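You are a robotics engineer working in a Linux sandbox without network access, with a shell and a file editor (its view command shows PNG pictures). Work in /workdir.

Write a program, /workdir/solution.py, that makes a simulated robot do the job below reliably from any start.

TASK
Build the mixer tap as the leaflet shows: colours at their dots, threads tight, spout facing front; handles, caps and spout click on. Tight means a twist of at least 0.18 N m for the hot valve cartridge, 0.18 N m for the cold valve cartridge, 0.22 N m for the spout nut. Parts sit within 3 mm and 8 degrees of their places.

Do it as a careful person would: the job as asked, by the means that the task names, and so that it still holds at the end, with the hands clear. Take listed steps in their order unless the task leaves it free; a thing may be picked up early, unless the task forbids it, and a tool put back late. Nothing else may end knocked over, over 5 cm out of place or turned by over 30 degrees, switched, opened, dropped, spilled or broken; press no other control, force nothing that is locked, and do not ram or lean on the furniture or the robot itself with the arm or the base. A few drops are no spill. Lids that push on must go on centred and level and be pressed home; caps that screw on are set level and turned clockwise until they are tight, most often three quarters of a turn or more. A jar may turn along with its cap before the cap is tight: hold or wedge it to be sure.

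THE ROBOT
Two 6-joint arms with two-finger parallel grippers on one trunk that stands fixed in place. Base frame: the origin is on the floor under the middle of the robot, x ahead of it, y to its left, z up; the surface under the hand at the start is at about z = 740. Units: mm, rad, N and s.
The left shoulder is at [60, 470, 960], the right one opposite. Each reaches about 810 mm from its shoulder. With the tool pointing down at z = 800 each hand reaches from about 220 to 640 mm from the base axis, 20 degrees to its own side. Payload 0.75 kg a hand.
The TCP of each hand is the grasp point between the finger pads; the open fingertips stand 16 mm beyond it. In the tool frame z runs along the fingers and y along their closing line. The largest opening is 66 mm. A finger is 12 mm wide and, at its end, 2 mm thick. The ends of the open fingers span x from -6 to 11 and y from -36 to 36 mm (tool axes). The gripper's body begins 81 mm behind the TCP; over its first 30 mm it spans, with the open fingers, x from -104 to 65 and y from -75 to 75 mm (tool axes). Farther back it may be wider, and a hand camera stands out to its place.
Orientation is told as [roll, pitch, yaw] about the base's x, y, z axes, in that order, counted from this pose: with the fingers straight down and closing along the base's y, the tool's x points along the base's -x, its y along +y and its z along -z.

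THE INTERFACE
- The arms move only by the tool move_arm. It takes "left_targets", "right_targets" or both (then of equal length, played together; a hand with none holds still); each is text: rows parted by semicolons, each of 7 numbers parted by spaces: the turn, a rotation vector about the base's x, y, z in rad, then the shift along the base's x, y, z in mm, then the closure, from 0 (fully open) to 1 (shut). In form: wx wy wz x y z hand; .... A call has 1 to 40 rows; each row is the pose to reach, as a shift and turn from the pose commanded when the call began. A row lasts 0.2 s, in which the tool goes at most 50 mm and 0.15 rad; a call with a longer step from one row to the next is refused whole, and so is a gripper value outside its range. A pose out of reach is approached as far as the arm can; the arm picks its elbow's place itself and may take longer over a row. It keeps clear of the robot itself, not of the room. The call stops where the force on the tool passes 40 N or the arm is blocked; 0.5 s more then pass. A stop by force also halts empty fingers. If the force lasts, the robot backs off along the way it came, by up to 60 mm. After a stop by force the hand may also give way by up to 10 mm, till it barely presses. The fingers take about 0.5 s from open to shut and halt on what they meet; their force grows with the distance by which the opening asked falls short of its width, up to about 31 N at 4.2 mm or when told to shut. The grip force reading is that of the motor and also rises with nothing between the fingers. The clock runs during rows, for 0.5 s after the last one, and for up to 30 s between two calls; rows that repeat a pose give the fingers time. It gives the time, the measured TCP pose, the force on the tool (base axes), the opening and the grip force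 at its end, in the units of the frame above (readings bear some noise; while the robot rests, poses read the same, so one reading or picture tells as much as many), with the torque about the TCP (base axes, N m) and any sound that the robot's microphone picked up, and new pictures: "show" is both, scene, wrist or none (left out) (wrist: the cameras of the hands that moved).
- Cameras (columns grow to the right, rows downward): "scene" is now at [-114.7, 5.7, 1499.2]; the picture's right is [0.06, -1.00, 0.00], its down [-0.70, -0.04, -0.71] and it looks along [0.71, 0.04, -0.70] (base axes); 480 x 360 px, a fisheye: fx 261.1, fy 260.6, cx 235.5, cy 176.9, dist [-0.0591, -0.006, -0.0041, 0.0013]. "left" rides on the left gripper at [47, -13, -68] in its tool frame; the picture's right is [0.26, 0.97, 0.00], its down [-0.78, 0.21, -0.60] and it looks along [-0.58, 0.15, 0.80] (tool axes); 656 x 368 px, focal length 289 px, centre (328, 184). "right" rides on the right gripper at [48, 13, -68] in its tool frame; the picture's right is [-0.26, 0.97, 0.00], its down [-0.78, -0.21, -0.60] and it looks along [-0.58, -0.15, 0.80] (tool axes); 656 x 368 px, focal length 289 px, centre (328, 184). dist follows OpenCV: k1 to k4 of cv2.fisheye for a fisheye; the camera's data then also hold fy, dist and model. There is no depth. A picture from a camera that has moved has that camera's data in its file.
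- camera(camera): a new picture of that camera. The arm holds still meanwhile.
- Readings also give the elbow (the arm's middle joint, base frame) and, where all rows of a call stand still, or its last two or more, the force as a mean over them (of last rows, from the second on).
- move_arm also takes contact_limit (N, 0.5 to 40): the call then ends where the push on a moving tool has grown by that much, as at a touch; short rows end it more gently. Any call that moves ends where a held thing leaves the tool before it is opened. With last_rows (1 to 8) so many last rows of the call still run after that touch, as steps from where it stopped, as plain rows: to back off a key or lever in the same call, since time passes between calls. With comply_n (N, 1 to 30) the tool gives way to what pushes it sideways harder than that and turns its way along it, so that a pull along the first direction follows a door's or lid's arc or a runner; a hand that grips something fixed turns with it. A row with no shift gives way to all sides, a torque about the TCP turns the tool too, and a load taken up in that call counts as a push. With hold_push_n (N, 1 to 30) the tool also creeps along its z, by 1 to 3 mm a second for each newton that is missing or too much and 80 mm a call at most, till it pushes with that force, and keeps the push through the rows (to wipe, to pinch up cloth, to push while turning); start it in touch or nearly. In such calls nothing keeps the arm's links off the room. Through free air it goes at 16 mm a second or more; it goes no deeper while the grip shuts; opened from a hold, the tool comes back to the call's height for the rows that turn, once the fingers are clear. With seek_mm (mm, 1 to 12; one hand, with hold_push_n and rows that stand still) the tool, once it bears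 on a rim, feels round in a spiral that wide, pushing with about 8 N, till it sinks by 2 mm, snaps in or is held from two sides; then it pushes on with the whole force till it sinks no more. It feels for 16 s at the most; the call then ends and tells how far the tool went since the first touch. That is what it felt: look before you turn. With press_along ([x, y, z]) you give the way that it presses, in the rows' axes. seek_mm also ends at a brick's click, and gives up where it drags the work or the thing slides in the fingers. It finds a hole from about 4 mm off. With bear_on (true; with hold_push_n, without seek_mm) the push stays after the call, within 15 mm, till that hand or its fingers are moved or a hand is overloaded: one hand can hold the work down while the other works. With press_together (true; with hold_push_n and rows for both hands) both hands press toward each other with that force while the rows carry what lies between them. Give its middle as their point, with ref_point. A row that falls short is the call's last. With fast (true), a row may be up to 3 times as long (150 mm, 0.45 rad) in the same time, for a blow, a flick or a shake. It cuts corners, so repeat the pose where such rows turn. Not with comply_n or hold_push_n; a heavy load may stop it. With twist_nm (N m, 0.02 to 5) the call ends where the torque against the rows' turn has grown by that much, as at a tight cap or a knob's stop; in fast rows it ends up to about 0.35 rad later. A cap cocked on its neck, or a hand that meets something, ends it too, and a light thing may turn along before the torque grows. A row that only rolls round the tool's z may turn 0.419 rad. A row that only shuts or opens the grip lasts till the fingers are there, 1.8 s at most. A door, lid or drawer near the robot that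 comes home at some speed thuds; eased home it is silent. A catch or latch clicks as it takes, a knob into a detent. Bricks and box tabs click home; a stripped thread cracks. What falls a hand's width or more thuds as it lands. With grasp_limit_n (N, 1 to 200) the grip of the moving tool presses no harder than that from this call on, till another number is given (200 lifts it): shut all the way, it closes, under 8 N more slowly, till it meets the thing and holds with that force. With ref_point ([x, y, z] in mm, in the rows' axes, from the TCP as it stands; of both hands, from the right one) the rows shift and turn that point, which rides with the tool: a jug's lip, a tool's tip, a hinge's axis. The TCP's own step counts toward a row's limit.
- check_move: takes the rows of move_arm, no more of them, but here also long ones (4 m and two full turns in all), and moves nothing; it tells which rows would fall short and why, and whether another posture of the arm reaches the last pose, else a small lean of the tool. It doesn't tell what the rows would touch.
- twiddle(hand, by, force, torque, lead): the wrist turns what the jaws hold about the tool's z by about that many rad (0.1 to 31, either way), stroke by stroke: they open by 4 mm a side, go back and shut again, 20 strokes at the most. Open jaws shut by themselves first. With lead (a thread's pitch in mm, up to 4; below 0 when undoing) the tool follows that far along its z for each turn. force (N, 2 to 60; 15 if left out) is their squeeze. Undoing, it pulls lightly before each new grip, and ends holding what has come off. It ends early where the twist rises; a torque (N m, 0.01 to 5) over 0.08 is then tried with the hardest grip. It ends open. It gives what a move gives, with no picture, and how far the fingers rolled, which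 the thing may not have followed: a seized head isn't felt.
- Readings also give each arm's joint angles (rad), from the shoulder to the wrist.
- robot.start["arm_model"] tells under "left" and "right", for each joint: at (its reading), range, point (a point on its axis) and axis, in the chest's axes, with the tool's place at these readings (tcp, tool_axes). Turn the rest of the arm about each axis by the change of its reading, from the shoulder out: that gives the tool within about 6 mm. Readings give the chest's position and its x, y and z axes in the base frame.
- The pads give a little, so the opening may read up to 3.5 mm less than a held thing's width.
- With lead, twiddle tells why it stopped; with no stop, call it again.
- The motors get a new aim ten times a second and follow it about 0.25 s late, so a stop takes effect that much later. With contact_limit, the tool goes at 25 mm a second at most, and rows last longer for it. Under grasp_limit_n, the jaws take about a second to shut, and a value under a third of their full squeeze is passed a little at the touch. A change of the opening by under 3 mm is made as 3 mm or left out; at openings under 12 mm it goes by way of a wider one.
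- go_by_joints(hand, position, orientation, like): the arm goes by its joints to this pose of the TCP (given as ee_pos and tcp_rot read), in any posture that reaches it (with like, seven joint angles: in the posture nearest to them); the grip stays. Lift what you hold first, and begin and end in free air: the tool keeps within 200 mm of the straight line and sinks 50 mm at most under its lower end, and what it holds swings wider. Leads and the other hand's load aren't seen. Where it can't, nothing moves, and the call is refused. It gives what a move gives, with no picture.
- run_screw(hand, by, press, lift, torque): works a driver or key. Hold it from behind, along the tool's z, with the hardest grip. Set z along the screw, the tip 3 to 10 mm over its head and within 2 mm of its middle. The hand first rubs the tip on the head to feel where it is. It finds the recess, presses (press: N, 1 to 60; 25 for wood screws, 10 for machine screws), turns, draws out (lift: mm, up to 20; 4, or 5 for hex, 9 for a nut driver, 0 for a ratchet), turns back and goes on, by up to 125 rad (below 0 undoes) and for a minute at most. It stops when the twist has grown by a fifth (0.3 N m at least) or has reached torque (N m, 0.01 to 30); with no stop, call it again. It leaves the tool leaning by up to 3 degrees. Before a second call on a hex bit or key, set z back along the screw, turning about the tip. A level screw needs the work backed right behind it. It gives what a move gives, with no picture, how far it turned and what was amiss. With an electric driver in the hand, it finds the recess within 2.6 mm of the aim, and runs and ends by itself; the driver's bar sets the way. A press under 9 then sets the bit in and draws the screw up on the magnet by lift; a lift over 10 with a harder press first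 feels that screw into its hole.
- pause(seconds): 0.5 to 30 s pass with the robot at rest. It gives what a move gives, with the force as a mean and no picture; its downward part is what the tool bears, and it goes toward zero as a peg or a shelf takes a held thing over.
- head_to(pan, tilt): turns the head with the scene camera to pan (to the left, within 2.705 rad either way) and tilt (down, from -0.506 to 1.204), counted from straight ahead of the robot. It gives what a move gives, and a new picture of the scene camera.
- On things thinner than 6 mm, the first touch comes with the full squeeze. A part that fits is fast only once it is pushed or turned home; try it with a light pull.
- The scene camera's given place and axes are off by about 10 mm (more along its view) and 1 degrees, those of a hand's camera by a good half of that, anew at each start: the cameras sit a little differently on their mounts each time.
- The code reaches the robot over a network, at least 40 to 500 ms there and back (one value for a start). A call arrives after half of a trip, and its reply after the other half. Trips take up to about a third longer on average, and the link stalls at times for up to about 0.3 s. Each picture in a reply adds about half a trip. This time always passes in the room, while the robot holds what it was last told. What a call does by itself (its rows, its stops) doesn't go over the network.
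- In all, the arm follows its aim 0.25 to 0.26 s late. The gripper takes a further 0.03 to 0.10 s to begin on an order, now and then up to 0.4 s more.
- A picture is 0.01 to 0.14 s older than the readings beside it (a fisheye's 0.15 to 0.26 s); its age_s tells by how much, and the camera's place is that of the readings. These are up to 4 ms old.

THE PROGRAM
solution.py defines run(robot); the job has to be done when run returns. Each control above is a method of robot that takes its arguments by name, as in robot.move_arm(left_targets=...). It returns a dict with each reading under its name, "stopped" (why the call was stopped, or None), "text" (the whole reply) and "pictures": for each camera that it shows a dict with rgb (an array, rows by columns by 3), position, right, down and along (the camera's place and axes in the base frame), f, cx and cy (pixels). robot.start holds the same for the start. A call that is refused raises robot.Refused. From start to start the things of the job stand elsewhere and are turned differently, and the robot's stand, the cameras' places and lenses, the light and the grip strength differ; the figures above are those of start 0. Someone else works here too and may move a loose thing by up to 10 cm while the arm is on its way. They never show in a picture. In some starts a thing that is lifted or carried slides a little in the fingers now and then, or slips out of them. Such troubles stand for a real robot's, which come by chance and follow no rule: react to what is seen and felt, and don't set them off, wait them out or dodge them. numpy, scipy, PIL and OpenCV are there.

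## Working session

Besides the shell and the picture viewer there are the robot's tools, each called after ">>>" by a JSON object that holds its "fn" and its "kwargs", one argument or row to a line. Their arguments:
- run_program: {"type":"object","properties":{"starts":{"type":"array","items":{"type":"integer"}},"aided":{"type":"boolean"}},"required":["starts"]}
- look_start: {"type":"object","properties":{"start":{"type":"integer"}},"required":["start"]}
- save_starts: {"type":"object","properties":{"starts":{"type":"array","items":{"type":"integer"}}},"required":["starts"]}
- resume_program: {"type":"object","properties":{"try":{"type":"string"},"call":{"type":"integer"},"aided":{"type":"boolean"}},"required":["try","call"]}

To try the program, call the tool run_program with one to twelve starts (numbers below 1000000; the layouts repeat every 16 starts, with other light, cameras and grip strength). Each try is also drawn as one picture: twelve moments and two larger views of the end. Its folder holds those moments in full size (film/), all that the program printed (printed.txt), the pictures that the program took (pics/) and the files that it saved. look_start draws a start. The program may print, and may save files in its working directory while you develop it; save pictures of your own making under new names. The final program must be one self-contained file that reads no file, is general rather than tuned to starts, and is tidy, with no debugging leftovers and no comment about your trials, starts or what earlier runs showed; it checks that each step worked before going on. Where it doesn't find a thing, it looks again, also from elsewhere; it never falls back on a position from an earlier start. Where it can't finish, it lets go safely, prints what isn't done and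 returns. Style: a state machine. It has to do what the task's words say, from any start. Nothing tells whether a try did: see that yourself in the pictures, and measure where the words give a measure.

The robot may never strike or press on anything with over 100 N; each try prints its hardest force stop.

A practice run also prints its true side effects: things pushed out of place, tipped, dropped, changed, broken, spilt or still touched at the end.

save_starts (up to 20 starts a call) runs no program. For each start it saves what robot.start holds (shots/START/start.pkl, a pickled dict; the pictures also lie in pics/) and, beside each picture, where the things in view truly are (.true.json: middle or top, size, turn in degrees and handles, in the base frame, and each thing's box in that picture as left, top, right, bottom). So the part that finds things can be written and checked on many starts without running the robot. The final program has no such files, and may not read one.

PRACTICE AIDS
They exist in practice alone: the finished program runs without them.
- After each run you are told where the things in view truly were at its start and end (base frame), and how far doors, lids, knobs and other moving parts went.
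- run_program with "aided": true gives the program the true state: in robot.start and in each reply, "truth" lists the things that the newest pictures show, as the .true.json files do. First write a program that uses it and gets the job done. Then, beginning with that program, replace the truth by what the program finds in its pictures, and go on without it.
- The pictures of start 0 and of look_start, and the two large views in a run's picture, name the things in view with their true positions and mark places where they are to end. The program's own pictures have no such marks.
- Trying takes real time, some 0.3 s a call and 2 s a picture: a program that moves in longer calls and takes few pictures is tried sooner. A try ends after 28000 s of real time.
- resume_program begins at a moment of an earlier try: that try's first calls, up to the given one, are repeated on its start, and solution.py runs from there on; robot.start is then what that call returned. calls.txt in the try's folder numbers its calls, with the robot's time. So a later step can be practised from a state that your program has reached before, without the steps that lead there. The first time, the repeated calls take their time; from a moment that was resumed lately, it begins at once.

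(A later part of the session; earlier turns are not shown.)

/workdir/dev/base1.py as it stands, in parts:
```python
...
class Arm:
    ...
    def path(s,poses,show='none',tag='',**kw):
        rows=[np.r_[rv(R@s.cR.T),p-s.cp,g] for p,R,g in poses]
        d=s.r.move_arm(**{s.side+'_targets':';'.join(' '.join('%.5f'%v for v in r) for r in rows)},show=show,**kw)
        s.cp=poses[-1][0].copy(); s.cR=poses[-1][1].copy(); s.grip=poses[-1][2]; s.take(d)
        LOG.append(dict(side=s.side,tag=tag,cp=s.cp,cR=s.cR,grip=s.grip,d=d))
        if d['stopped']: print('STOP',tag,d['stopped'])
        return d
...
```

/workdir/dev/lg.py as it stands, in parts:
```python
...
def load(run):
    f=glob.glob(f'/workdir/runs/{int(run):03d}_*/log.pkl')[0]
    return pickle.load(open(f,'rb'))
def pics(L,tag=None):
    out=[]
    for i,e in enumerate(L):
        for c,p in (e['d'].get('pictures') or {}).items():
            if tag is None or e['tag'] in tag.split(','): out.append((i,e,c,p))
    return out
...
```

```bash
cd /workdir; cat dev/mod0.py; cat dev/dv.py; cat dev/lg.py
```

```text
from dv import *
def fingers(w,full=False):
    out=[]
    for s in(1,-1):
        k=1.5 if full else 1
        P=np.array([[-1.5,0,16],[8.4,0,16],[-1.5,1.6,16],[8.4,1.6,16],[-1.5-13.95*k,3.7*k,16-40*k],[8.4+8.1*k,3.7*k,16-40*k],[8.4+8.1*k,1.6+17.4*k,16-40*k]])
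        P[:,1]=s*(P[:,1]+w/2); out.append(Shape(P,'dark'))
    return out
def roots(w): return [Shape([[x,s*(w/2+y),z] for x in(-18,22) for y in(-1,25) for z in(-20,-24)],'dark') for s in(1,-1)]
def calib(v,d,side):
    R,t=handeye(d,side,d['pictures'][side]);w=d[side+'_width']
    for reaches in((40,30,25,20,15,10),(6,4,3,2,2)):
        Rr,tt=(R,t) if reaches[0]==40 else (Rr,tt)
        Rr,tt,sh,n,H,o=fit(v,fingers(w),R,t,prior(.4,6),mask=cover(v,roots(w),Rr,tt,2),reaches=reaches,start=(Rr,tt))
    return Rr,tt,sh
def stadium(h,r,z,n=40):
    a=np.arange(n)*2*np.pi/n
    return np.c_[r*np.cos(a),r*np.sin(a)+h*np.sign(np.sin(a)+1e-9*np.cos(a)),np.full(n,z)]
def body(p):
    S=[Shape(np.vstack([loop([[p['px0'],-p['py'],z],[p['px1'],-p['py'],z],[p['px1'],p['py'],z],[p['px0'],p['py'],z]]) for z in(0,p['pz'])]),'dark')]
    for x in(p['sx0'],p['sx1']):
        for y in(-p['sy'],p['sy']): S.append(lathe([(p['sr'],p['sz'])],'light',x,y))
    S+=[lathe([(p['dr'],p['dz'])],'red',p['dx'],p['dy']),lathe([(p['dr'],p['dz'])],'blue',p['dx'],-p['dy'])]
    a=np.arange(-4,5)*np.pi/8
    end=np.c_[p['kr']*np.sin(a),p['kh']+p['kr']*np.cos(a)]
    deck=np.vstack([end,-end])
    S.append(Shape(np.vstack([loop(np.c_[deck,np.full(len(deck),z)],8) for z in(p['pz'],p['kz'])]),'dark',0))
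    S.append(Shape(loop(np.c_[deck,np.full(len(deck),p['kz'])],8),'deck'))
    for y in(-p['oy'],p['oy']):
        S+=[lathe([(p['fr'],p['kz']),(p['fr'],p['fz']-.7),(p['fr']-.7,p['fz'])],'brass',0,y),lathe([(p['cr'],p['fz']),(p['cr'],p['cz']-.6),(p['cr']-.6,p['cz'])],'brass',0,y)]
    S+=[lathe([(p['br'],p['kz']),(p['br'],p['bz']-.7),(p['br']-.7,p['bz'])],'brass'),lathe([(p['gr'],p['bz']),(p['gr'],p['gz']-.6),(p['gr']-.6,p['gz'])],'brass')]
    return S
def moved(S,R,t): return [Shape(s.pts@R.T+t,s.look,s.weight) for s in S]
LOOKS['grey']=(-.1,-.3,-.4);LOOKS['hole']=(-.5,0,-.5);LOOKS['gap']=(.33,.34,.33);LOOKS['bore']=(-.5,-.2,.3)
def lens(r,z0,z1,n=40):
    return circle(r,z1)
def seal(p): return [lathe([(p['s_ro']-.5,0),(p['s_ro'],.5),(p['s_ro'],p['s_h']-.5),(p['s_ro']-.5,p['s_h'])],'dark')]
def ring(p): return [lathe([(p['g_ro'],p['g_h'])],'white'),lathe([(p['g_ri'],p['g_h'])],'grey')]
def cap(p,c): return [lathe([(p['c_r'],0),(p['c_r'],p['c_s']),(p['c_t'],p['c_h'])],c),lathe([(p['c_w'],p['c_h']+.3)],'white')]
def nut(p): return [lathe([(p['n_r'],p['n_h'])],'steel'),lathe([(p['n_i'],p['n_z'])],'hole')]
def shroud(p): return [lathe([(p['u_r'],p['u_h'])],'steel'),lathe([(p['u_i'],p['u_z'])],'hole')]
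def rod(r,x0,x1,z,a,look,weight=1.):
    P=np.vstack([circle(r,x0,n=16),circle(r,x1,n=16)])[:,[2,0,1]]+[0,0,z]
    return Shape(P@rz(a).T,look,weight)
def handle(p,c):
    S=[lathe([(p['h_r0'],0),(p['h_r0'],p['h_z0'])],c),lathe([(p['h_r'],p['h_z1']),(p['h_r'],p['h_z2']),(p['h_rt'],p['h_z3'])],c)]
    for k in range(4): S+=[rod(p['h_sr'],p['h_r'],p['h_l0'],p['h_sz'],k*np.pi/2,'steel',.3),rod(p['h_kr'],p['h_l0'],p['h_l1'],p['h_sz'],k*np.pi/2,'steel',.3)]
    return S+[lathe([(p['h_p'],p['h_z3']),(p['h_p'],p['h_top'])],'un'+c)]
LOOKS['unred']=tuple(-np.array(LOOKS['red']));LOOKS['unblue']=tuple(-np.array(LOOKS['blue']))
def cart(p,c):
    return [lathe([(p['v_t']-.8,0),(p['v_t'],.8),(p['v_t'],p['v_z0'])],'brass'),lathe([(p['v_r'],p['v_z0']),(p['v_r'],p['v_z1'])],c),lathe([(p['v_n'],p['v_z1']),(p['v_n'],p['v_z2']-1),(p['v_n']-1,p['v_z2'])],c),lathe([(p['v_s'],p['v_z2']),(p['v_s'],p['v_z3']-.6),(p['v_s']-.6,p['v_z3'])],'brass')]
from lg import *
from kin import *
from vis import *
np.set_printoptions(precision=2,suppress=True,linewidth=170)
def draw(view,os,scale=2,gamma=.8):
    im=cv2.resize((255*(view.rgb.clip(0,255)/255)**gamma).astype(np.uint8),None,fx=scale,fy=scale,interpolation=cv2.INTER_CUBIC)
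    for o in os:
        if o is None: continue
        for i,p in enumerate(o['p']):
            g=o.get('good',np.ones(len(o['p']),bool))[i]
            cv2.circle(im,tuple(np.round(((p+.5)*scale-.5)*8).astype(int).tolist()),8,(0,255,0) if g else (255,0,255),-1,cv2.LINE_AA,3)
    return im
def campose(p): return np.array([p['right'],p['down'],p['along']]),np.array(p['position'])
def bundle(par,free,obs,poses,pri,reaches=(10,6,4,3,2,2),psig=None,verbose=True):
    """obs: list of (view,pose key,fn(par)->shapes,maskfn(par,R,t) or None); poses key->(R,t); pri key->(R0,t0,info)"""
    par=dict(par);poses=dict(poses);keys=list(poses);p0=dict(par);nf=len(free)
    for reach in reaches:
        O=[]
        for v,key,fn,mf in obs:
            R,t=poses[key];o=outline(v,fn(par),R,t,mf(par,R,t) if mf else None)
            if o is not None:
                d,g=find_edges(v,o,reach);o['q']=o['p']+d[:,None]*o['n'];o['w0']=o['w']*np.clip((g-2)/5,0,1);o['g']=g
            O.append(o)
        def pts(sh,o):
            off=np.cumsum([0]+[len(s.pts) for s in sh]);A=np.vstack([s.pts for s in sh])
            return A[off[o['k']]+o['a']]*(1-o['u'][:,None])+A[off[o['k']]+o['b']]*o['u'][:,None]
        for it in range(2):
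            N=nf+6*len(keys);H=np.zeros((N,N));b=np.zeros(N);cache={};rs=[]
            for (v,key,fn,mf),o in zip(obs,O):
                if o is None: continue
                if fn not in cache: cache[fn]=[fn(par)]+[fn({**par,f:par[f]+.01}) for f in free]
                R,t=poses[key];P=pts(cache[fn][0],o);X=P@R.T+t;r=((o['q']-v.project(X))*o['n']).sum(1)
                G=(np.c_[o['n'],-(o['n']*X[:,:2]).sum(1)/X[:,2]]*v.f/X[:,2:])@R
                J=np.zeros((len(r),N));k=nf+6*keys.index(key);J[:,k:k+6]=np.c_[np.cross(P,G),G]
                for j in range(nf): J[:,j]=(G*(pts(cache[fn][j+1],o)-P)).sum(1)/.01
                w=o['w0']/(1+(r/(.35*reach))**2)**2/.5**2;H+=(J.T*w)@J;b+=(J.T*w)@r;o['good']=(abs(r)<1)&(o['g']>3);o['r']=r;rs.append(r[o['w0']>.3])
            for j,f in enumerate(free): sg=(psig or {}).get(f,5);H[j,j]+=1/sg**2;b[j]-=(par[f]-p0[f])/sg**2
            for i,key in enumerate(keys):
                k=nf+6*i;R,t=poses[key];Ra,ta,info=pri[key];H[k:k+6,k:k+6]+=info;b[k:k+6]-=info@np.r_[rv(Ra.T@R),Ra.T@(t-ta)]
            x=np.linalg.solve(H,b)
            for j,f in enumerate(free): par[f]+=x[j]
            for i,key in enumerate(keys): k=nf+6*i;R,t=poses[key];poses[key]=(R@rm(x[k:k+3]),t+R@x[k+3:k+6])
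        if verbose: print(reach,'med',np.median(np.abs(np.concatenate(rs))).round(3),end='; ')
    C=np.sqrt(np.diag(np.linalg.inv(H)))
    if verbose: print('\n',', '.join(f'{f}={par[f]:.2f}({C[j]:.2f})' for j,f in enumerate(free)))
    return par,poses,O
def handeye(d,side,p):
    R,c=campose(p);Rt=rpy2R(d[side+'_tcp_rot']);R=Rot.from_matrix(R@Rt).as_matrix()
    return R,-R@Rt.T@(c-d[side+'_ee_pos'])
import pickle,numpy as np,cv2,glob,sys
def load(run):
    f=glob.glob(f'/workdir/runs/{int(run):03d}_*/log.pkl')[0]
    return pickle.load(open(f,'rb'))
def pics(L,tag=None):
    out=[]
    for i,e in enumerate(L):
        for c,p in (e['d'].get('pictures') or {}).items():
            if tag is None or e['tag'] in tag.split(','): out.append((i,e,c,p))
    return out
def sheet(ims,cols=3,scale=1.0,labels=None,rot=False,out='/workdir/pics/m.png'):
    ims=[cv2.resize(np.ascontiguousarray(i[::-1,::-1] if rot else i),None,fx=scale,fy=scale,interpolation=cv2.INTER_CUBIC if scale>1 else cv2.INTER_AREA) for i in ims]
    h=max(i.shape[0] for i in ims);w=max(i.shape[1] for i in ims)
    W=np.zeros((h*((len(ims)+cols-1)//cols),w*cols,3),np.uint8)
    for k,i in enumerate(ims):
        if i.ndim==2: i=np.repeat(i[...,None],3,2)
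        if labels: cv2.putText(i,str(labels[k]),(4,16),0,.5,(255,255,0),1)
        W[(k//cols)*h:(k//cols)*h+i.shape[0],(k%cols)*w:(k%cols)*w+i.shape[1]]=i
    cv2.imwrite(out,W[...,::-1])
if __name__=='__main__':
    import argparse
    a=argparse.ArgumentParser();a.add_argument('run');a.add_argument('-t');a.add_argument('-i');a.add_argument('-c',type=int,default=3);a.add_argument('-s',type=float,default=1);a.add_argument('--crop');a.add_argument('-r',action='store_true');a.add_argument('-g',type=float,default=1)
    a=a.parse_args();P=pics(load(a.run),a.t)
    if a.i: P=[p for p in P if p[0] in list(map(int,a.i.split(',')))]
    x0,y0,x1,y1=map(int,a.crop.split(',')) if a.crop else (0,0,999,999)
    sheet([(255*(p[3]['rgb'][y0:y1,x0:x1]/255.)**a.g).astype(np.uint8) for p in P],a.c,a.s,[f"{p[0]} {p[1]['tag']} {p[2][0]}" for p in P],a.r)
```

```bash
cd /workdir; ls -R start0 shots/4 | head -50; cat list_truth.py; python3 list_truth.py | head -120; cat solution.py | tail -60
```

```text
shots/4:
pics
start.pkl

shots/4/pics:
000_left.json
000_left.png
000_left.true.json
000_right.json
000_right.png
000_right.true.json
000_scene.json
000_scene.png
000_scene.true.json

start0:
pics

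start0/pics:
000_left.json
000_left.png
000_right.json
000_right.png
000_scene.json
000_scene.png
import json,sys
for s in range(16):
    t=json.load(open(f'shots/{s}/pics/000_scene.true.json'))['things']
    print('--- start',s,len(t))
    for o in sorted(t,key=lambda o:o['name']): print('  ',o['name'].ljust(24),o['centre'],o['size'],o['yaw'],o['tilt'],o['foot_top_z'], {k:v for k,v in o.items() if k not in('name','centre','size','yaw','tilt','foot_top_z','box')} or '')
--- start 0 12
   chrome shroud            [598.0, 248.0, 759.0] [44.0, 44.0, 39.0] -87.0 0 [740.0, 779.0] 
   chrome shroud            [291.0, -142.0, 759.0] [44.0, 44.0, 39.0] -52.0 0 [740.0, 779.0] 
   cold cross handle        [334.0, -47.0, 755.0] [56.0, 56.0, 29.0] 126.0 0 [740.0, 769.0] 
   cold index cap           [370.0, 92.0, 746.0] [19.0, 19.0, 11.0] -59.0 0 [740.0, 751.0] 
   cold valve cartridge     [414.0, 149.0, 757.0] [27.0, 27.0, 62.0] 141.0 74 [735.0, 779.0] 
   hot cross handle         [644.0, 101.0, 755.0] [56.0, 56.0, 29.0] -165.0 0 [740.0, 769.0] 
   hot valve cartridge      [645.0, 377.0, 753.0] [27.0, 27.0, 62.0] 123.0 90 [740.0, 767.0] 
   nylon gland ring         [474.0, 325.0, 743.0] [34.0, 34.0, 7.0] 135.0 0 [740.0, 747.0] 
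   spout nut                [617.0, -309.0, 750.0] [44.0, 44.0, 21.0] -172.0 0 [740.0, 761.0] 
   swan neck spout          [539.0, -210.0, 835.0] [27.0, 105.0, 164.0] -90.0 2 [751.0, 918.0] 
   valve seal               [314.0, 230.0, 743.0] [30.0, 30.0, 7.0] -159.0 0 [740.0, 747.0] 
   valve seal               [335.0, 144.0, 743.0] [30.0, 30.0, 7.0] 151.0 0 [740.0, 747.0] 
--- start 1 13
   chrome shroud            [371.0, -180.0, 759.0] [44.0, 44.0, 39.0] 60.0 0 [740.0, 779.0] 
   chrome shroud            [626.0, -240.0, 759.0] [44.0, 44.0, 39.0] -161.0 0 [740.0, 779.0] 
   cold cross handle        [602.0, -363.0, 755.0] [56.0, 56.0, 29.0] 38.0 0 [740.0, 769.0] 
   cold index cap           [669.0, -352.0, 746.0] [19.0, 19.0, 11.0] 79.0 0 [740.0, 751.0] 
   cold valve cartridge     [263.0, 84.0, 753.0] [27.0, 27.0, 62.0] -32.0 90 [740.0, 767.0] 
   hot cross handle         [435.0, 252.0, 755.0] [56.0, 56.0, 29.0] 9.0 0 [740.0, 769.0] 
   hot index cap            [294.0, -110.0, 746.0] [19.0, 19.0, 11.0] 22.0 0 [740.0, 751.0] 
   hot valve cartridge      [324.0, 174.0, 753.0] [27.0, 27.0, 62.0] 149.0 90 [740.0, 767.0] 
   nylon gland ring         [337.0, -379.0, 743.0] [34.0, 34.0, 7.0] 126.0 0 [740.0, 747.0] 
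   spout nut                [496.0, -343.0, 750.0] [44.0, 44.0, 21.0] -104.0 0 [740.0, 761.0] 
   swan neck spout          [539.0, -460.0, 835.0] [27.0, 105.0, 164.0] -90.0 2 [751.0, 918.0] 
   valve seal               [601.0, -165.0, 743.0] [30.0, 30.0, 7.0] 35.0 0 [740.0, 747.0] 
   valve seal               [345.0, -57.0, 743.0] [30.0, 30.0, 7.0] -18.0 0 [740.0, 747.0] 
--- start 2 13
   chrome shroud            [647.0, 362.0, 759.0] [44.0, 44.0, 39.0] -46.0 0 [740.0, 779.0] 
   chrome shroud            [370.0, -253.0, 759.0] [44.0, 44.0, 39.0] 178.0 0 [740.0, 779.0] 
   cold cross handle        [283.0, -227.0, 755.0] [56.0, 56.0, 29.0] -32.0 0 [740.0, 769.0] 
   cold index cap           [599.0, -54.0, 746.0] [19.0, 19.0, 11.0] -41.0 0 [740.0, 751.0] 
   cold valve cartridge     [506.0, 208.0, 753.0] [27.0, 27.0, 62.0] 150.0 90 [740.0, 767.0] 
   hot cross handle         [333.0, 201.0, 755.0] [56.0, 56.0, 29.0] -49.0 0 [740.0, 769.0] 
   hot index cap            [590.0, 57.0, 746.0] [19.0, 19.0, 11.0] -103.0 0 [740.0, 751.0] 
   hot valve cartridge      [444.0, 434.0, 753.0] [27.0, 27.0, 62.0] 127.0 90 [740.0, 767.0] 
   nylon gland ring         [520.0, -179.0, 743.0] [34.0, 34.0, 7.0] -3.0 0 [740.0, 747.0] 
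   spout nut                [698.0, -201.0, 750.0] [44.0, 44.0, 21.0] -91.0 0 [740.0, 761.0] 
   swan neck spout          [539.0, -260.0, 835.0] [27.0, 105.0, 164.0] -90.0 2 [751.0, 918.0] 
   valve seal               [429.0, 345.0, 743.0] [30.0, 30.0, 7.0] 142.0 0 [740.0, 747.0] 
   valve seal               [427.0, -137.0, 743.0] [30.0, 30.0, 7.0] 47.0 0 [740.0, 747.0] 
--- start 3 13
   chrome shroud            [312.0, 5.0, 759.0] [44.0, 44.0, 39.0] -98.0 0 [740.0, 779.0] 
   chrome shroud            [427.0, -182.0, 759.0] [44.0, 44.0, 39.0] -141.0 0 [740.0, 779.0] 
   cold cross handle        [287.0, -266.0, 755.0] [56.0, 56.0, 29.0] -20.0 0 [740.0, 769.0] 
   cold index cap           [527.0, -165.0, 746.0] [19.0, 19.0, 11.0] 125.0 0 [740.0, 751.0] 
   cold valve cartridge     [577.0, 21.0, 753.0] [27.0, 27.0, 62.0] 3.0 90 [740.0, 767.0] 
   hot cross handle         [624.0, 150.0, 755.0] [56.0, 56.0, 29.0] -142.0 0 [740.0, 769.0] 
   hot index cap            [627.0, 225.0, 746.0] [19.0, 19.0, 11.0] -112.0 0 [740.0, 751.0] 
   hot valve cartridge      [595.0, 383.0, 753.0] [27.0, 27.0, 62.0] 85.0 90 [740.0, 767.0] 
   nylon gland ring         [419.0, 288.0, 743.0] [34.0, 34.0, 7.0] -18.0 0 [740.0, 747.0] 
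   spout nut                [367.0, 149.0, 750.0] [44.0, 44.0, 21.0] -75.0 0 [740.0, 761.0] 
   swan neck spout          [539.0, -260.0, 835.0] [27.0, 105.0, 164.0] -90.0 2 [751.0, 918.0] 
   valve seal               [289.0, 185.0, 743.0] [30.0, 30.0, 7.0] 174.0 0 [740.0, 747.0] 
   valve seal               [393.0, 41.0, 743.0] [30.0, 30.0, 7.0] 17.0 0 [740.0, 747.0] 
--- start 4 13
   chrome shroud            [427.0, 458.0, 759.0] [44.0, 44.0, 39.0] 64.0 0 [740.0, 779.0] 
   chrome shroud            [441.0, -91.0, 759.0] [44.0, 44.0, 39.0] 30.0 0 [740.0, 779.0] 
   cold cross handle        [574.0, -44.0, 755.0] [56.0, 56.0, 29.0] 0.0 0 [740.0, 769.0] 
   cold index cap           [369.0, 101.0, 746.0] [19.0, 19.0, 11.0] 8.0 0 [740.0, 751.0] 
   cold valve cartridge     [610.0, 436.0, 753.0] [27.0, 27.0, 62.0] 131.0 90 [740.0, 767.0] 
   hot cross handle         [316.0, 438.0, 755.0] [56.0, 56.0, 29.0] 5.0 0 [740.0, 769.0] 
   hot index cap            [373.0, 299.0, 746.0] [19.0, 19.0, 11.0] -135.0 0 [740.0, 751.0] 
   hot valve cartridge      [406.0, 89.0, 753.0] [27.0, 27.0, 62.0] 13.0 90 [737.0, 769.0] 
   nylon gland ring         [432.0, 334.0, 743.0] [34.0, 34.0, 7.0] -37.0 0 [740.0, 747.0] 
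   spout nut                [353.0, 205.0, 750.0] [44.0, 44.0, 21.0] -152.0 0 [740.0, 761.0] 
   swan neck spout          [539.0, -160.0, 835.0] [27.0, 105.0, 164.0] -90.0 2 [751.0, 918.0] 
   valve seal               [309.0, 134.0, 743.0] [30.0, 30.0, 7.0] 67.0 0 [740.0, 747.0] 
   valve seal               [604.0, 140.0, 743.0] [30.0, 30.0, 7.0] -167.0 0 [740.0, 747.0] 
--- start 5 10
   chrome shroud            [367.0, 87.0, 759.0] [44.0, 44.0, 39.0] -93.0 0 [740.0, 779.0] 
   chrome shroud            [462.0, -120.0, 759.0] [44.0, 44.0, 39.0] -122.0 0 [740.0, 779.0] 
   cold cross handle        [326.0, -154.0, 755.0] [56.0, 56.0, 29.0] -151.0 0 [740.0, 769.0] 
   cold index cap           [624.0, 75.0, 746.0] [19.0, 19.0, 11.0] 43.0 0 [740.0, 751.0] 
   cold valve cartridge     [646.0, 146.0, 753.0] [27.0, 27.0, 62.0] 145.0 90 [740.0, 767.0] 
   hot cross handle         [638.0, 375.0, 755.0] [56.0, 56.0, 29.0] 45.0 0 [740.0, 769.0] 
   hot valve cartridge      [323.0, 330.0, 753.0] [27.0, 27.0, 62.0] -32.0 90 [740.0, 767.0] 
   nylon gland ring         [566.0, 31.0, 743.0] [34.0, 34.0, 7.0] -162.0 0 [740.0, 747.0] 
   spout nut                [297.0, 71.0, 750.0] [44.0, 44.0, 21.0] -52.0 0 [740.0, 761.0] 
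   swan neck spout          [539.0, -210.0, 835.0] [27.0, 105.0, 164.0] -90.0 2 [751.0, 918.0] 
--- start 6 12
   chrome shroud            [439.0, 282.0, 759.0] [44.0, 44.0, 39.0] 96.0 0 [740.0, 779.0] 
   chrome shroud            [482.0, -199.0, 759.0] [44.0, 44.0, 39.0] 45.0 0 [740.0, 779.0] 
   cold cross handle        [287.0, -253.0, 755.0] [56.0, 56.0, 29.0] 136.0 0 [740.0, 769.0] 
   cold index cap           [623.0, -420.0, 746.0] [19.0, 19.0, 11.0] 91.0 0 [740.0, 751.0] 
   cold valve cartridge     [372.0, 219.0, 753.0] [27.0, 27.0, 62.0] 75.0 90 [740.0, 767.0] 
   hot cross handle         [667.0, 306.0, 755.0] [56.0, 56.0, 29.0] 137.0 0 [740.0, 769.0] 
   hot index cap            [589.0, -6.0, 746.0] [19.0, 19.0, 11.0] -49.0 0 [740.0, 751.0] 
   hot valve cartridge      [308.0, 104.0, 753.0] [27.0, 27.0, 62.0] -139.0 90 [740.0, 767.0] 
   nylon gland ring         [368.0, 86.0, 743.0] [34.0, 34.0, 7.0] -171.0 0 [740.0, 747.0] 
   spout nut                [645.0, 105.0, 750.0] [44.0, 44.0, 21.0] 173.0 0 [740.0, 761.0] 
   swan neck spout          [539.0, -310.0, 835.0] [27.0, 105.0, 164.0] -90.0 2 [751.0, 918.0] 
   valve seal               [573.0, 165.0, 743.0] [30.0, 30.0, 7.0] -28.0 0 [740.0, 747.0] 
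--- start 7 11
   chrome shroud            [549.0, 184.0, 759.0] [44.0, 44.0, 39.0] 38.0 0 [740.0, 779.0] 
   chrome shroud            [511.0, -94.0, 759.0] [44.0, 44.0, 39.0] 134.0 0 [740.0, 779.0] 
   cold cross handle        [425.0, -155.0, 755.0] [56.0, 56.0, 29.0] 180.0 0 [740.0, 769.0] 
   cold index cap           [393.0, -232.0, 746.0] [19.0, 19.0, 11.0] -34.0 0 [740.0, 751.0] 
   cold valve cartridge     [298.0, 259.0, 753.0] [27.0, 27.0, 62.0] -9.0 90 [740.0, 767.0] 
   hot cross handle         [282.0, 388.0, 755.0] [56.0, 56.0, 29.0] 84.0 0 [740.0, 769.0] 
   hot valve cartridge      [319.0, 97.0, 753.0] [27.0, 27.0, 62.0] 3.0 90 [740.0, 767.0] 
   nylon gland ring         [572.0, 37.0, 743.0] [34.0, 34.0, 7.0] -131.0 0 [740.0, 747.0] 
   spout nut                [587.0, -137.0, 750.0] [44.0, 44.0, 21.0] 96.0 0 [740.0, 761.0] 
   swan neck spout          [489.0, -260.0, 835.0] [27.0, 105.0, 164.0] -90.0 2 [751.0, 918.0] 
   valve seal               [351.0, -116.0, 743.0] [30.0, 30.0, 7.0] 22.0 0 [740.0, 747.0] 
--- start 8 12
   chrome shroud            [242.0, 140.0, 759.0] [44.0, 44.0, 39.0] 46.0 0 [740.0, 779.0] 
   chrome shroud            [298.0, -33.0, 759.0] [44.0, 44.0, 39.0] -75.0 0 [740.0, 779.0] 
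   cold cross handle        [443.0, -322.0, 755.0] [56.0, 56.0, 29.0] 47.0 0 [740.0, 769.0] 
   cold index cap           [356.0, 234.0, 746.0] [19.0, 19.0, 11.0] 159.0 0 [740.0, 751.0] 
   cold valve cartridge     [579.0, 116.0, 753.0] [27.0, 27.0, 62.0] -58.0 90 [740.0, 767.0] 
   hot cross handle         [391.0, 322.0, 755.0] [56.0, 56.0, 29.0] 90.0 0 [740.0, 769.0] 
   hot valve cartridge      [323.0, 76.0, 753.0] [27.0, 27.0, 62.0] 7.0 90 [740.0, 767.0] 
   leaflet                  [729.0, 127.0, 873.0] [420.0, 193.0, 265.0] -89.0 0 [740.0, 1005.0] 
   spout nut                [558.0, 5.0, 750.0] [44.0, 44.0, 21.0] -59.0 0 [740.0, 761.0] 
   swan neck spout          [489.0, -210.0, 835.0] [27.0, 105.0, 164.0] -90.0 2 [751.0, 918.0] 
   valve seal               [584.0, 195.0, 743.0] [30.0, 30.0, 7.0] -36.0 0 [740.0, 747.0] 
   valve seal               [430.0, -160.0, 743.0] [30.0, 30.0, 7.0] 127.0 0 [740.0, 747.0] 
--- start 9 11
   chrome shroud            [626.0, -31.0, 759.0] [44.0, 44.0, 39.0] -50.0 0 [740.0, 779.0] 
        s.d=d; s.p=np.array(d[s.side+'_ee_pos'],float); s.R=rpy2R(d[s.side+'_tcp_rot']); s.w=d[s.side+'_width']; s.f=np.array(d[s.side+'_wrist_force']); s.q=np.delete(d[s.side+'_joint angles'],2); s.t=np.array(d[s.side+'_torque'])
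    def path(s,poses,show='none',tag='',**kw):
        rows=[np.r_[rv(R@s.cR.T),p-s.cp,g] for p,R,g in poses]
        d=s.r.move_arm(**{s.side+'_targets':';'.join(' '.join('%.5f'%v for v in r) for r in rows)},show=show,**kw)
        s.cp=poses[-1][0].copy(); s.cR=poses[-1][1].copy(); s.grip=poses[-1][2]; s.take(d)
        LOG.append(dict(side=s.side,tag=tag,cp=s.cp,cR=s.cR,grip=s.grip,d=d))
        if d['stopped']: print('STOP',tag,d['stopped'])
        return d
    def line(s,p=None,R=None,grip=None,step=40,astep=0.14,extra=0,p0=None,R0_=None):
        p0=s.cp if p0 is None else p0; Ra=s.cR if R0_ is None else R0_
        p=p0 if p is None else np.array(p,float); R=Ra if R is None else R
        g=s.grip if grip is None else grip
        dp=p-p0; w=rv(R@Ra.T)
        n=max(1,int(np.ceil(max(np.linalg.norm(dp)/step,np.linalg.norm(w)/astep))))
        P=[(p0+dp*i/n,rm(w*i/n)@Ra,g) for i in range(1,n+1)]
        return P+[P[-1]]*extra
    def go(s,p=None,R=None,grip=None,step=40,astep=0.14,extra=0,**kw):
        return s.path(s.line(p,R,grip,step,astep,extra),**kw)
    def ok(s,p,R,rmax=595):
        q=ik(p,R,s.sg)
        if q is None: return False
        W=np.asarray(p)-TOOL*R[:,2]-[60,470*s.sg,960]
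        return np.linalg.norm(W)<rmax and q[1]<1.2 and abs(q[5])<3 and q[4]<2.15 and abs(q[3])<2.5
    def view(s,t,psi,lean,dist,uv=(328,100)):
        R=ori(psi,lean); c,A=CAMT[s.side]
        r=A[2]+A[0]*(uv[0]-328)/289.4+A[1]*(uv[1]-184)/289.4; r/=np.linalg.norm(r)
        return np.array(t)-R@(c+r*dist),R
    def radial(s,t): return np.arctan2(t[1]-470*s.sg,t[0]-60)
    def hop(s,p,R,zs=880,**kw):
        z=max(zs,p[2],s.cp[2]); a=np.r_[s.cp[:2],z]; b=np.r_[p[:2],z]
        if not s.ok(a,s.cR): a=s.cp
        if not s.ok(b,R): b=np.array(p)
        P=s.line(a)+s.line(b,R,p0=a)+s.line(p,R,p0=b,R0_=R,extra=2)
        while len(P)>40: s.path(P[:30]); P=P[30:]
        return s.path(P,**kw)
def run(robot):
    L=Arm(robot,'left'); R=Arm(robot,'right')
    D=np.radians
    R.go([330,-300,1000],ori(0.5)); L.go([330,300,1000],ori(-0.5))
    for A in (L,R):
        A.go([300,A.sg*330,900],ori(-A.sg*0.1,D(-20)))
        for g in (0,0.25,0.5,0.75,1.0):
            A.go(grip=g,extra=4,show='wrist',tag='fing'); print(A.w)
        A.go([300,A.sg*330,980],ori(-A.sg*0.3),grip=0)
    p,Rm=R.view([330,100,1030],D(70),D(45),330,(328,150)); R.go(p,Rm,extra=2)
    for psi in (-20,-110,25):
        L.go([330,100,950],ori(D(psi)),extra=2,tag='L')
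        R.go(show='wrist',tag='grip')
    R.go([330,-380,1000],ori(0.2))
    t=np.array([515,155,770.])
    p,Rm=L.view(t,L.radial(t)+D(15),D(20),170)
    L.hop(p,Rm,show='wrist',tag='ctl')
    for ax in range(3):
        for s in [1,1,1,1,2,2,-1,-1,-1,-1,-2,-2,-2,-2,2,2]:
            p=L.cp.copy(); p[ax]+=s
            L.go(p,extra=1,show='wrist' if abs(s)==2 else 'none',tag='ctl')
            print(ax,s,np.round(L.p-L.cp,1),np.round(1000*(L.q-ik(L.cp,L.cR,1)),0),L.f)
    for k in range(3):
        d=robot.pause(seconds=2); L.take(d); print(np.round(L.p-L.cp,1),np.round(1000*(L.q-ik(L.cp,L.cR,1)),0),L.f,L.t)
    dump()Exception ignored on flushing sys.stdout:
BrokenPipeError: [Errno 32] Broken pipe
```

>>> {"fn": "look_start", "kwargs": {
  "start": 4
}}

```text
clock: 0.0
left_ee_pos: [291.3, 202.5, 1119.8]
left_tcp_rot: [0.009, 0.007, 0.0]
left_wrist_force: [0.0, -1.2, 1.1]
left_torque: [0.05, -0.02, -0.01]
left_width: 66.0
left_gripper_force: 0.1
left_joint angles: [0.859, 0.009, 0.0, 1.361, 0.0, 1.784, 0.857]
left_elbow: [100.9, 423.1, 1259.1]
right_ee_pos: [347.2, -68.0, 997.0]
right_tcp_rot: [-0.009, 0.005, 0.0]
right_wrist_force: [-0.4, 0.8, -0.5]
right_torque: [-0.01, 0.02, -0.02]
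right_width: 66.0
right_gripper_force: 0.0
right_joint angles: [0.951, 0.499, 0.0, 1.065, 0.0, 1.588, 0.951]
right_elbow: [173.8, -310.2, 1194.9]
chest position: [0.1, 0.0, 959.9]
chest axes: [[1.0, 0.0, 0.0], [0.0, 1.0, 0.0], [0.0, 0.0, 1.0]]
head pan, tilt: [0.323, 1.072]
pictures: runs/006_start4/pics/000_scene.png, runs/006_start4/pics/000_right.png, runs/006_start4/pics/000_left.png
```

View /workdir/runs/006_start4/pics/000_scene.png

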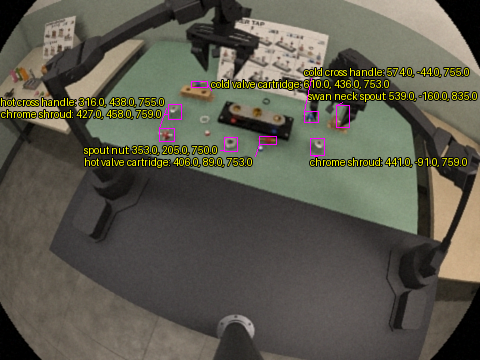

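```bash
cd /workdir; cat dev/t11.py; echo ------; cat dev/t10.py; echo -----; cat dev/t9.py; ls runs/004_start4 runs/004_start4/pics | head -80; cat runs/004_start4/calls.txt | head -70
```

```text
from mod0 import *
from scipy.optimize import least_squares
L=load(4);L5=load(5)
p=L5[3]['d']['pictures']['left'];gain=table_gain(p['rgb']);Rh,th,sh=calib(View(p,gain),L5[3]['d'],'left')
par,poses=pickle.load(open('ba2.pkl','rb'))
def qof(d): return ik(d['left_ee_pos'],rpy2R(d['left_tcp_rot']),1)
D=[(i,qof(L[i]['d']),R.T@Rh,R.T@(th-t)) for i,(R,t) in poses.items() if L[i]['tag'] in('body','port')]
for i,q,R,p in D: print(i,np.degrees(q).round(),np.degrees(ik(p,R,1)-q))
def model(x,q,mode):
    dq=x[:6].copy()
    if 'g' in mode: dq=dq+x[15:21]*jac(q,1)[2]/500
    if 's' in mode: dq=dq+x[21:27]*q
    p,R=fk(q+dq,1)
    return p+R@x[6:9]*('t' in mode)+x[9:12]*('b' in mode),R@rm(x[12:15]*('r' in mode))
for mode in('b','tb','tbr','tbrg','tbrs'):
    def res(x):
        r=[]
        for i,q,R,p in D: pm,Rm=model(x,q,mode);r+=list(p-pm)+list(rv(Rm.T@R)*200)
        return np.r_[r,x*.01]
    r=least_squares(res,np.zeros(27));E=r.fun[:-27].reshape(-1,6)
    print(mode,'rms',E[:,:3].std(0),np.degrees(E[:,3:].std(0)/200),'dq',np.degrees(r.x[:6]),'t',r.x[6:9],'b',r.x[9:12],'r',np.degrees(r.x[12:15]),'g',np.degrees(r.x[15:21]),r.x[21:]*100)
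------
from mod0 import *
L=load(4);L5=load(5)
p=L5[3]['d']['pictures']['left'];gain=table_gain(p['rgb']);Rh,th,sh=calib(View(p,gain),L5[3]['d'],'left')
par,poses=pickle.load(open('ba1.pkl','rb'))
par.update(cr=11,cz=49.5,gz=60.2,n_z=20,h_r0=10,h_z0=12,h_r=11,h_z1=13,h_z2=23,h_rt=10,h_z3=24.5,h_sr=3.3,h_kr=4.3,h_l0=21,h_l1=27,h_sz=18,h_p=4,h_top=29,hax=316,hay=438,haa=5,hbx=574,hby=-44,hba=0,
 v_t=8.5,v_z0=16,v_r=13.3,v_z1=32,v_n=8.5,v_z2=39,v_s=3.5,v_z3=62,vax=610,vay=436,vaa=-139,vaz=13.3,vab=0)
T=['seal','seal2','ring','cap','cap2','nut','shroud','shroud2','ha','hb','va']
psig={k+a:.3 for k in T for a in'xy'};psig.update(cr=.01,cz=.01,gr=.01,gz=.01,vaz=.3,vab=1,vaa=1)
def part(p,k):
    S={'se':seal,'ri':ring,'nu':nut,'sh':shroud,'ca':lambda p:cap(p,'red' if k=='cap' else 'blue'),'ha':lambda p:handle(p,'red'),'hb':lambda p:handle(p,'blue'),'va':lambda p:cart(p,'blue')}[k[:2]](p)
    if k=='va':
        R=rz(np.radians(p['vaa']))@ry(np.radians(90-p['vab']));return moved(S,R,np.array([p['vax'],p['vay'],740+p['vaz']])-R@[0,0,31])
    return moved(S,rz(np.radians(p.get(k+'a',0))),np.array([p[k+'x'],p[k+'y'],740]))
def bodyw(p): return moved(body(p),rz(p['byaw']/200),np.array([p['bx'],p['by'],740]))
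def scene(p): return sum([part(p,k) for k in T],[])+bodyw(p)
def read(i): d=L[i]['d'];return rpy2R(d['left_tcp_rot']),np.array(d['left_ee_pos'])
def err(i,R,t): Rt,pt=read(i);return rv(Rt.T@R.T@Rh),R.T@(th-t)-pt
def pred(i,a): Rt,pt=read(i);R=Rh@(Rt@rm(a)).T;return R,th-R@(pt+[1,0,-2])
V={i:View(p,gain) for i,e,c,p in pics(L) if c=='left'}
M=cover(V[2],fingers(66,True),Rh,th,4)
for a in (41+180,41,-41,-41-180):
    par['vaa']=a;R,t=pred(38,np.radians([-2,1,6.5]));r=locate(V[38],part(par,'va'),R,t,prior(3,8),np.array([610,436,753]),M,30);print(a,r[2],r[3])
    if r[2]>.5: break
obs=[];pri={}
for i in V:
    tag=L[i]['tag']
    if i not in poses:
        R,t=pred(i,np.radians([-2,1,6.5]));k={'handle':'ha','cart':'va','seal':'seal2'}.get(tag,tag)
        if tag=='block':continue
        S,pv=(bodyw(par),np.array([490,150,780])) if tag in('body','port') else (part(par,k),np.array([par[k+'x'],par[k+'y'],755]))
        R,t,sh,n,H,o=locate(V[i],S,R,t,prior(2,8),pv,M,30,(-3,0,3))
        print(i,tag,round(sh,2),end=';');poses[i]=(R,t)
    R,t=pred(i,np.radians([-2,1,6.5]));c=-R.T@t
    A=np.eye(6);A[3:,:3]=np.cross(np.eye(3),c).T
    pri[i]=(R,t,A.T@prior(2,8)@A);obs.append((V[i],i,scene,lambda *a:M))
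par,poses,O=bundle(par,[k for k in par if k!='s_ri'],obs,poses,pri,(5,4,3,3,2,2),psig)
for i in sorted(poses): a,b=err(i,*poses[i]);print(i,L[i]['tag'],np.degrees(a),b,np.degrees(np.delete(L[i]['d']['left_joint angles'],2)).round())
pickle.dump((par,poses),open('ba2.pkl','wb'))
sheet([draw(o[0],[oo],2)[60:360,500:820] for o,oo in zip(obs,O) if o[1]>19 and o[1] not in(21,24,27,30,33,36)],5,1.1)
-----
from mod0 import *
L=load(4);L5=load(5)
p=L5[3]['d']['pictures']['left'];gain=table_gain(p['rgb']);Rh,th,sh=calib(View(p,gain),L5[3]['d'],'left');print(sh,-Rh.T@th)
par=dict(px0=-51,px1=47,py=131,pz=19,sx0=-42,sx1=38,sy=121,sr=4.3,sz=21,dr=8.5,dz=19.3,dx=-42,dy=75,kr=27,kh=75,kz=38,oy=75,fr=16,fz=44,cr=11,cz=47,br=17,bz=55,gr=11.7,gz=57.5,bx=490,by=151,byaw=0,
 s_ro=15,s_ri=11.7,s_h=6.5,g_ro=17,g_ri=12.7,g_h=6.5,c_r=9.5,c_h=11,c_w=6.2,c_s=8,c_t=7.5,n_r=20.5,n_h=21,n_i=10,u_r=17,u_h=37,u_i=4.7,u_z=39)
T=dict(seal=(604,140),seal2=(309,134),ring=(432,334),cap=(373,299),cap2=(369,101),nut=(353,205),shroud=(427,458),shroud2=(441,-91))
psig={}
for k,xy in T.items(): par[k+'x'],par[k+'y']=xy;psig[k+'x']=psig[k+'y']=.3
def parts(p):
    S=[]
    def at(k,sh): return moved(sh,np.eye(3),np.array([p[k+'x'],p[k+'y'],740]))
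    for k in('seal','seal2'): S+=at(k,[lathe([(p['s_ro'],0),(p['s_ro'],p['s_h'])],'dark')])
    S+=at('ring',[lathe([(p['g_ro'],p['g_h'])],'white'),lathe([(p['g_ri'],p['g_h'])],'grey')])
    for k,c in(('cap','red'),('cap2','blue')): S+=at(k,[lathe([(p['c_r'],0),(p['c_r'],p['c_s']),(p['c_t'],p['c_h'])],c),lathe([(p['c_w'],p['c_h'])],'white')])
    S+=at('nut',[lathe([(p['n_r'],p['n_h'])],'steel'),lathe([(p['n_i'],p['n_h'])],'hole')])
    for k in('shroud','shroud2'): S+=at(k,[lathe([(p['u_r'],p['u_h'])],'steel'),lathe([(p['u_i'],p['u_z'])],'hole')])
    return S
LOOKS['grey']=(-.1,-.3,-.4);LOOKS['hole']=(-.5,0,-.5)
def scene(p): return parts(p)+moved(body(p),rz(p['byaw']/200),np.array([p['bx'],p['by'],740]))
I=pickle.load(open('init4.pkl','rb'));obs=[];poses={};pri={}
P0=np.array([[447.7,76.1,763.2],[449.4,226.1,757.6],[447.6,30,764.4],[449.1,272.2,756.3],[528.7,29.2,765.1],[527.1,272.1,758.8]])
P1=np.array([[448,76,759.3],[448,226,759.3],[448,30,761],[448,272,761],[528,30,761],[528,272,761]])
Ra=Rot.align_vectors(P0-P0.mean(0),P1-P1.mean(0))[0].as_matrix();ta=P0.mean(0)-Ra@P1.mean(0)
def read(i):
    d=L[i]['d'];Rt=rpy2R(d['left_tcp_rot']);return Rt,np.array(d['left_ee_pos'])
def err(i,R,t):
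    Rt,pt=read(i);Rw=R.T@Rh;pw=R.T@(th-t);return rv(Rt.T@Rw),pw-pt
V={}
for i,e,c,p in pics(L):
    if c=='left': V[i]=View(p,gain)
M=cover(V[2],fingers(66,True),Rh,th,4)
for i,(R,c) in I.items():
    R,t=R@Ra,R@(ta-c);poses[i]=(R,t);pri[i]=(R,t,prior(20,3000));obs.append((V[i],i,scene,lambda *a:M))
free=[k for k in par]
par,poses,O=bundle(par,free,obs,poses,pri,(8,8,6,5,4,3,2,2),psig)
for i in poses: a,b=err(i,*poses[i]);print(i,np.degrees(a),b)
pickle.dump((par,poses),open('ba1.pkl','wb'))
sheet([draw(o[0],[oo],2)[:440,300:1200] for o,oo in zip(obs,O)][1:9:2],2,1)
runs/004_start4:
calls.txt
film
film.png
log.pkl
pics
printed.txt
solution.py

runs/004_start4/pics:
000_left.json
000_left.png
000_right.json
000_right.png
000_scene.json
000_scene.png
003_left.json
003_left.png
005_left.json
005_left.png
006_left.json
006_left.png
007_left.json
007_left.png
009_left.json
009_left.png
010_left.json
010_left.png
012_left.json
012_left.png
013_left.json
013_left.png
015_left.json
015_left.png
016_left.json
016_left.png
018_left.json
018_left.png
019_left.json
019_left.png
021_left.json
021_left.png
022_left.json
022_left.png
024_left.json
024_left.png
025_left.json
025_left.png
027_left.json
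027_left.png
028_left.json
028_left.png
030_left.json
030_left.png
031_left.json
031_left.png
033_left.json
033_left.png
034_left.json
034_left.png
036_left.json
036_left.png
037_left.json
037_left.png
039_left.json
039_left.png
040_left.json
040_left.png
042_left.json
042_left.png
043_left.json
043_left.png
045_left.json
045_left.png
046_left.json
046_left.png
048_left.json
048_left.png
049_left.json
049_left.png
1 2.2 s move_arm
2 4.0 s move_arm
3 6.9 s move_arm
4 9.4 s move_arm
5 11.5 s move_arm
6 14.8 s move_arm
7 17.1 s move_arm
8 20.4 s move_arm
9 22.9 s move_arm
10 26.4 s move_arm
11 29.1 s move_arm
12 31.6 s move_arm
13 35.1 s move_arm
14 39.6 s move_arm
15 42.7 s move_arm
16 45.4 s move_arm
17 48.9 s move_arm
18 51.5 s move_arm
19 54.1 s move_arm
20 57.7 s move_arm
21 61.4 s move_arm
22 64.1 s move_arm
23 67.8 s move_arm
24 70.5 s move_arm
25 73.2 s move_arm
26 76.9 s move_arm
27 79.6 s move_arm
28 82.5 s move_arm
29 86.2 s move_arm
30 89.3 s move_arm
31 92.4 s move_arm
32 96.3 s move_arm
33 99.0 s move_arm
34 101.9 s move_arm
35 105.6 s move_arm
36 108.3 s move_arm
37 111.4 s move_arm
38 115.3 s move_arm
39 119.2 s move_arm
40 121.9 s move_arm
41 124.6 s move_arm
42 127.3 s move_arm
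43 131.1 s move_arm
44 134.6 s move_arm
45 137.4 s move_arm
46 140.5 s move_arm
47 145.0 s move_arm
48 147.9 s move_arm
49 151.9 s move_arm
```

```bash
cd /workdir; python3 - <<'E'
import sys; sys.path.insert(0,'dev')
from lg import *
L=load(4)
print([(i,e['tag']) for i,e,c,p in pics(L)])
E
python3 dev/lg.py 4 -i 2,5,9,14,17,18 -c 2 -s 1.4 -r
```

```text
[(2, 'body'), (3, 'body'), (4, 'body'), (5, 'body'), (6, 'body'), (7, 'body'), (8, 'body'), (9, 'body'), (10, 'body'), (11, 'body'), (12, 'body'), (13, 'body'), (14, 'port'), (15, 'port'), (16, 'port'), (17, 'port'), (18, 'port'), (19, 'port'), (20, 'shroud'), (21, 'shroud'), (22, 'shroud'), (23, 'handle'), (24, 'handle'), (25, 'handle'), (26, 'cap'), (27, 'cap'), (28, 'cap'), (29, 'ring'), (30, 'ring'), (31, 'ring'), (32, 'nut'), (33, 'nut'), (34, 'nut'), (35, 'seal'), (36, 'seal'), (37, 'seal'), (38, 'cart'), (39, 'cart'), (40, 'block'), (41, 'block'), (42, 'block'), (44, 'spout'), (45, 'spout'), (46, 'spout'), (47, 'spout')]
```

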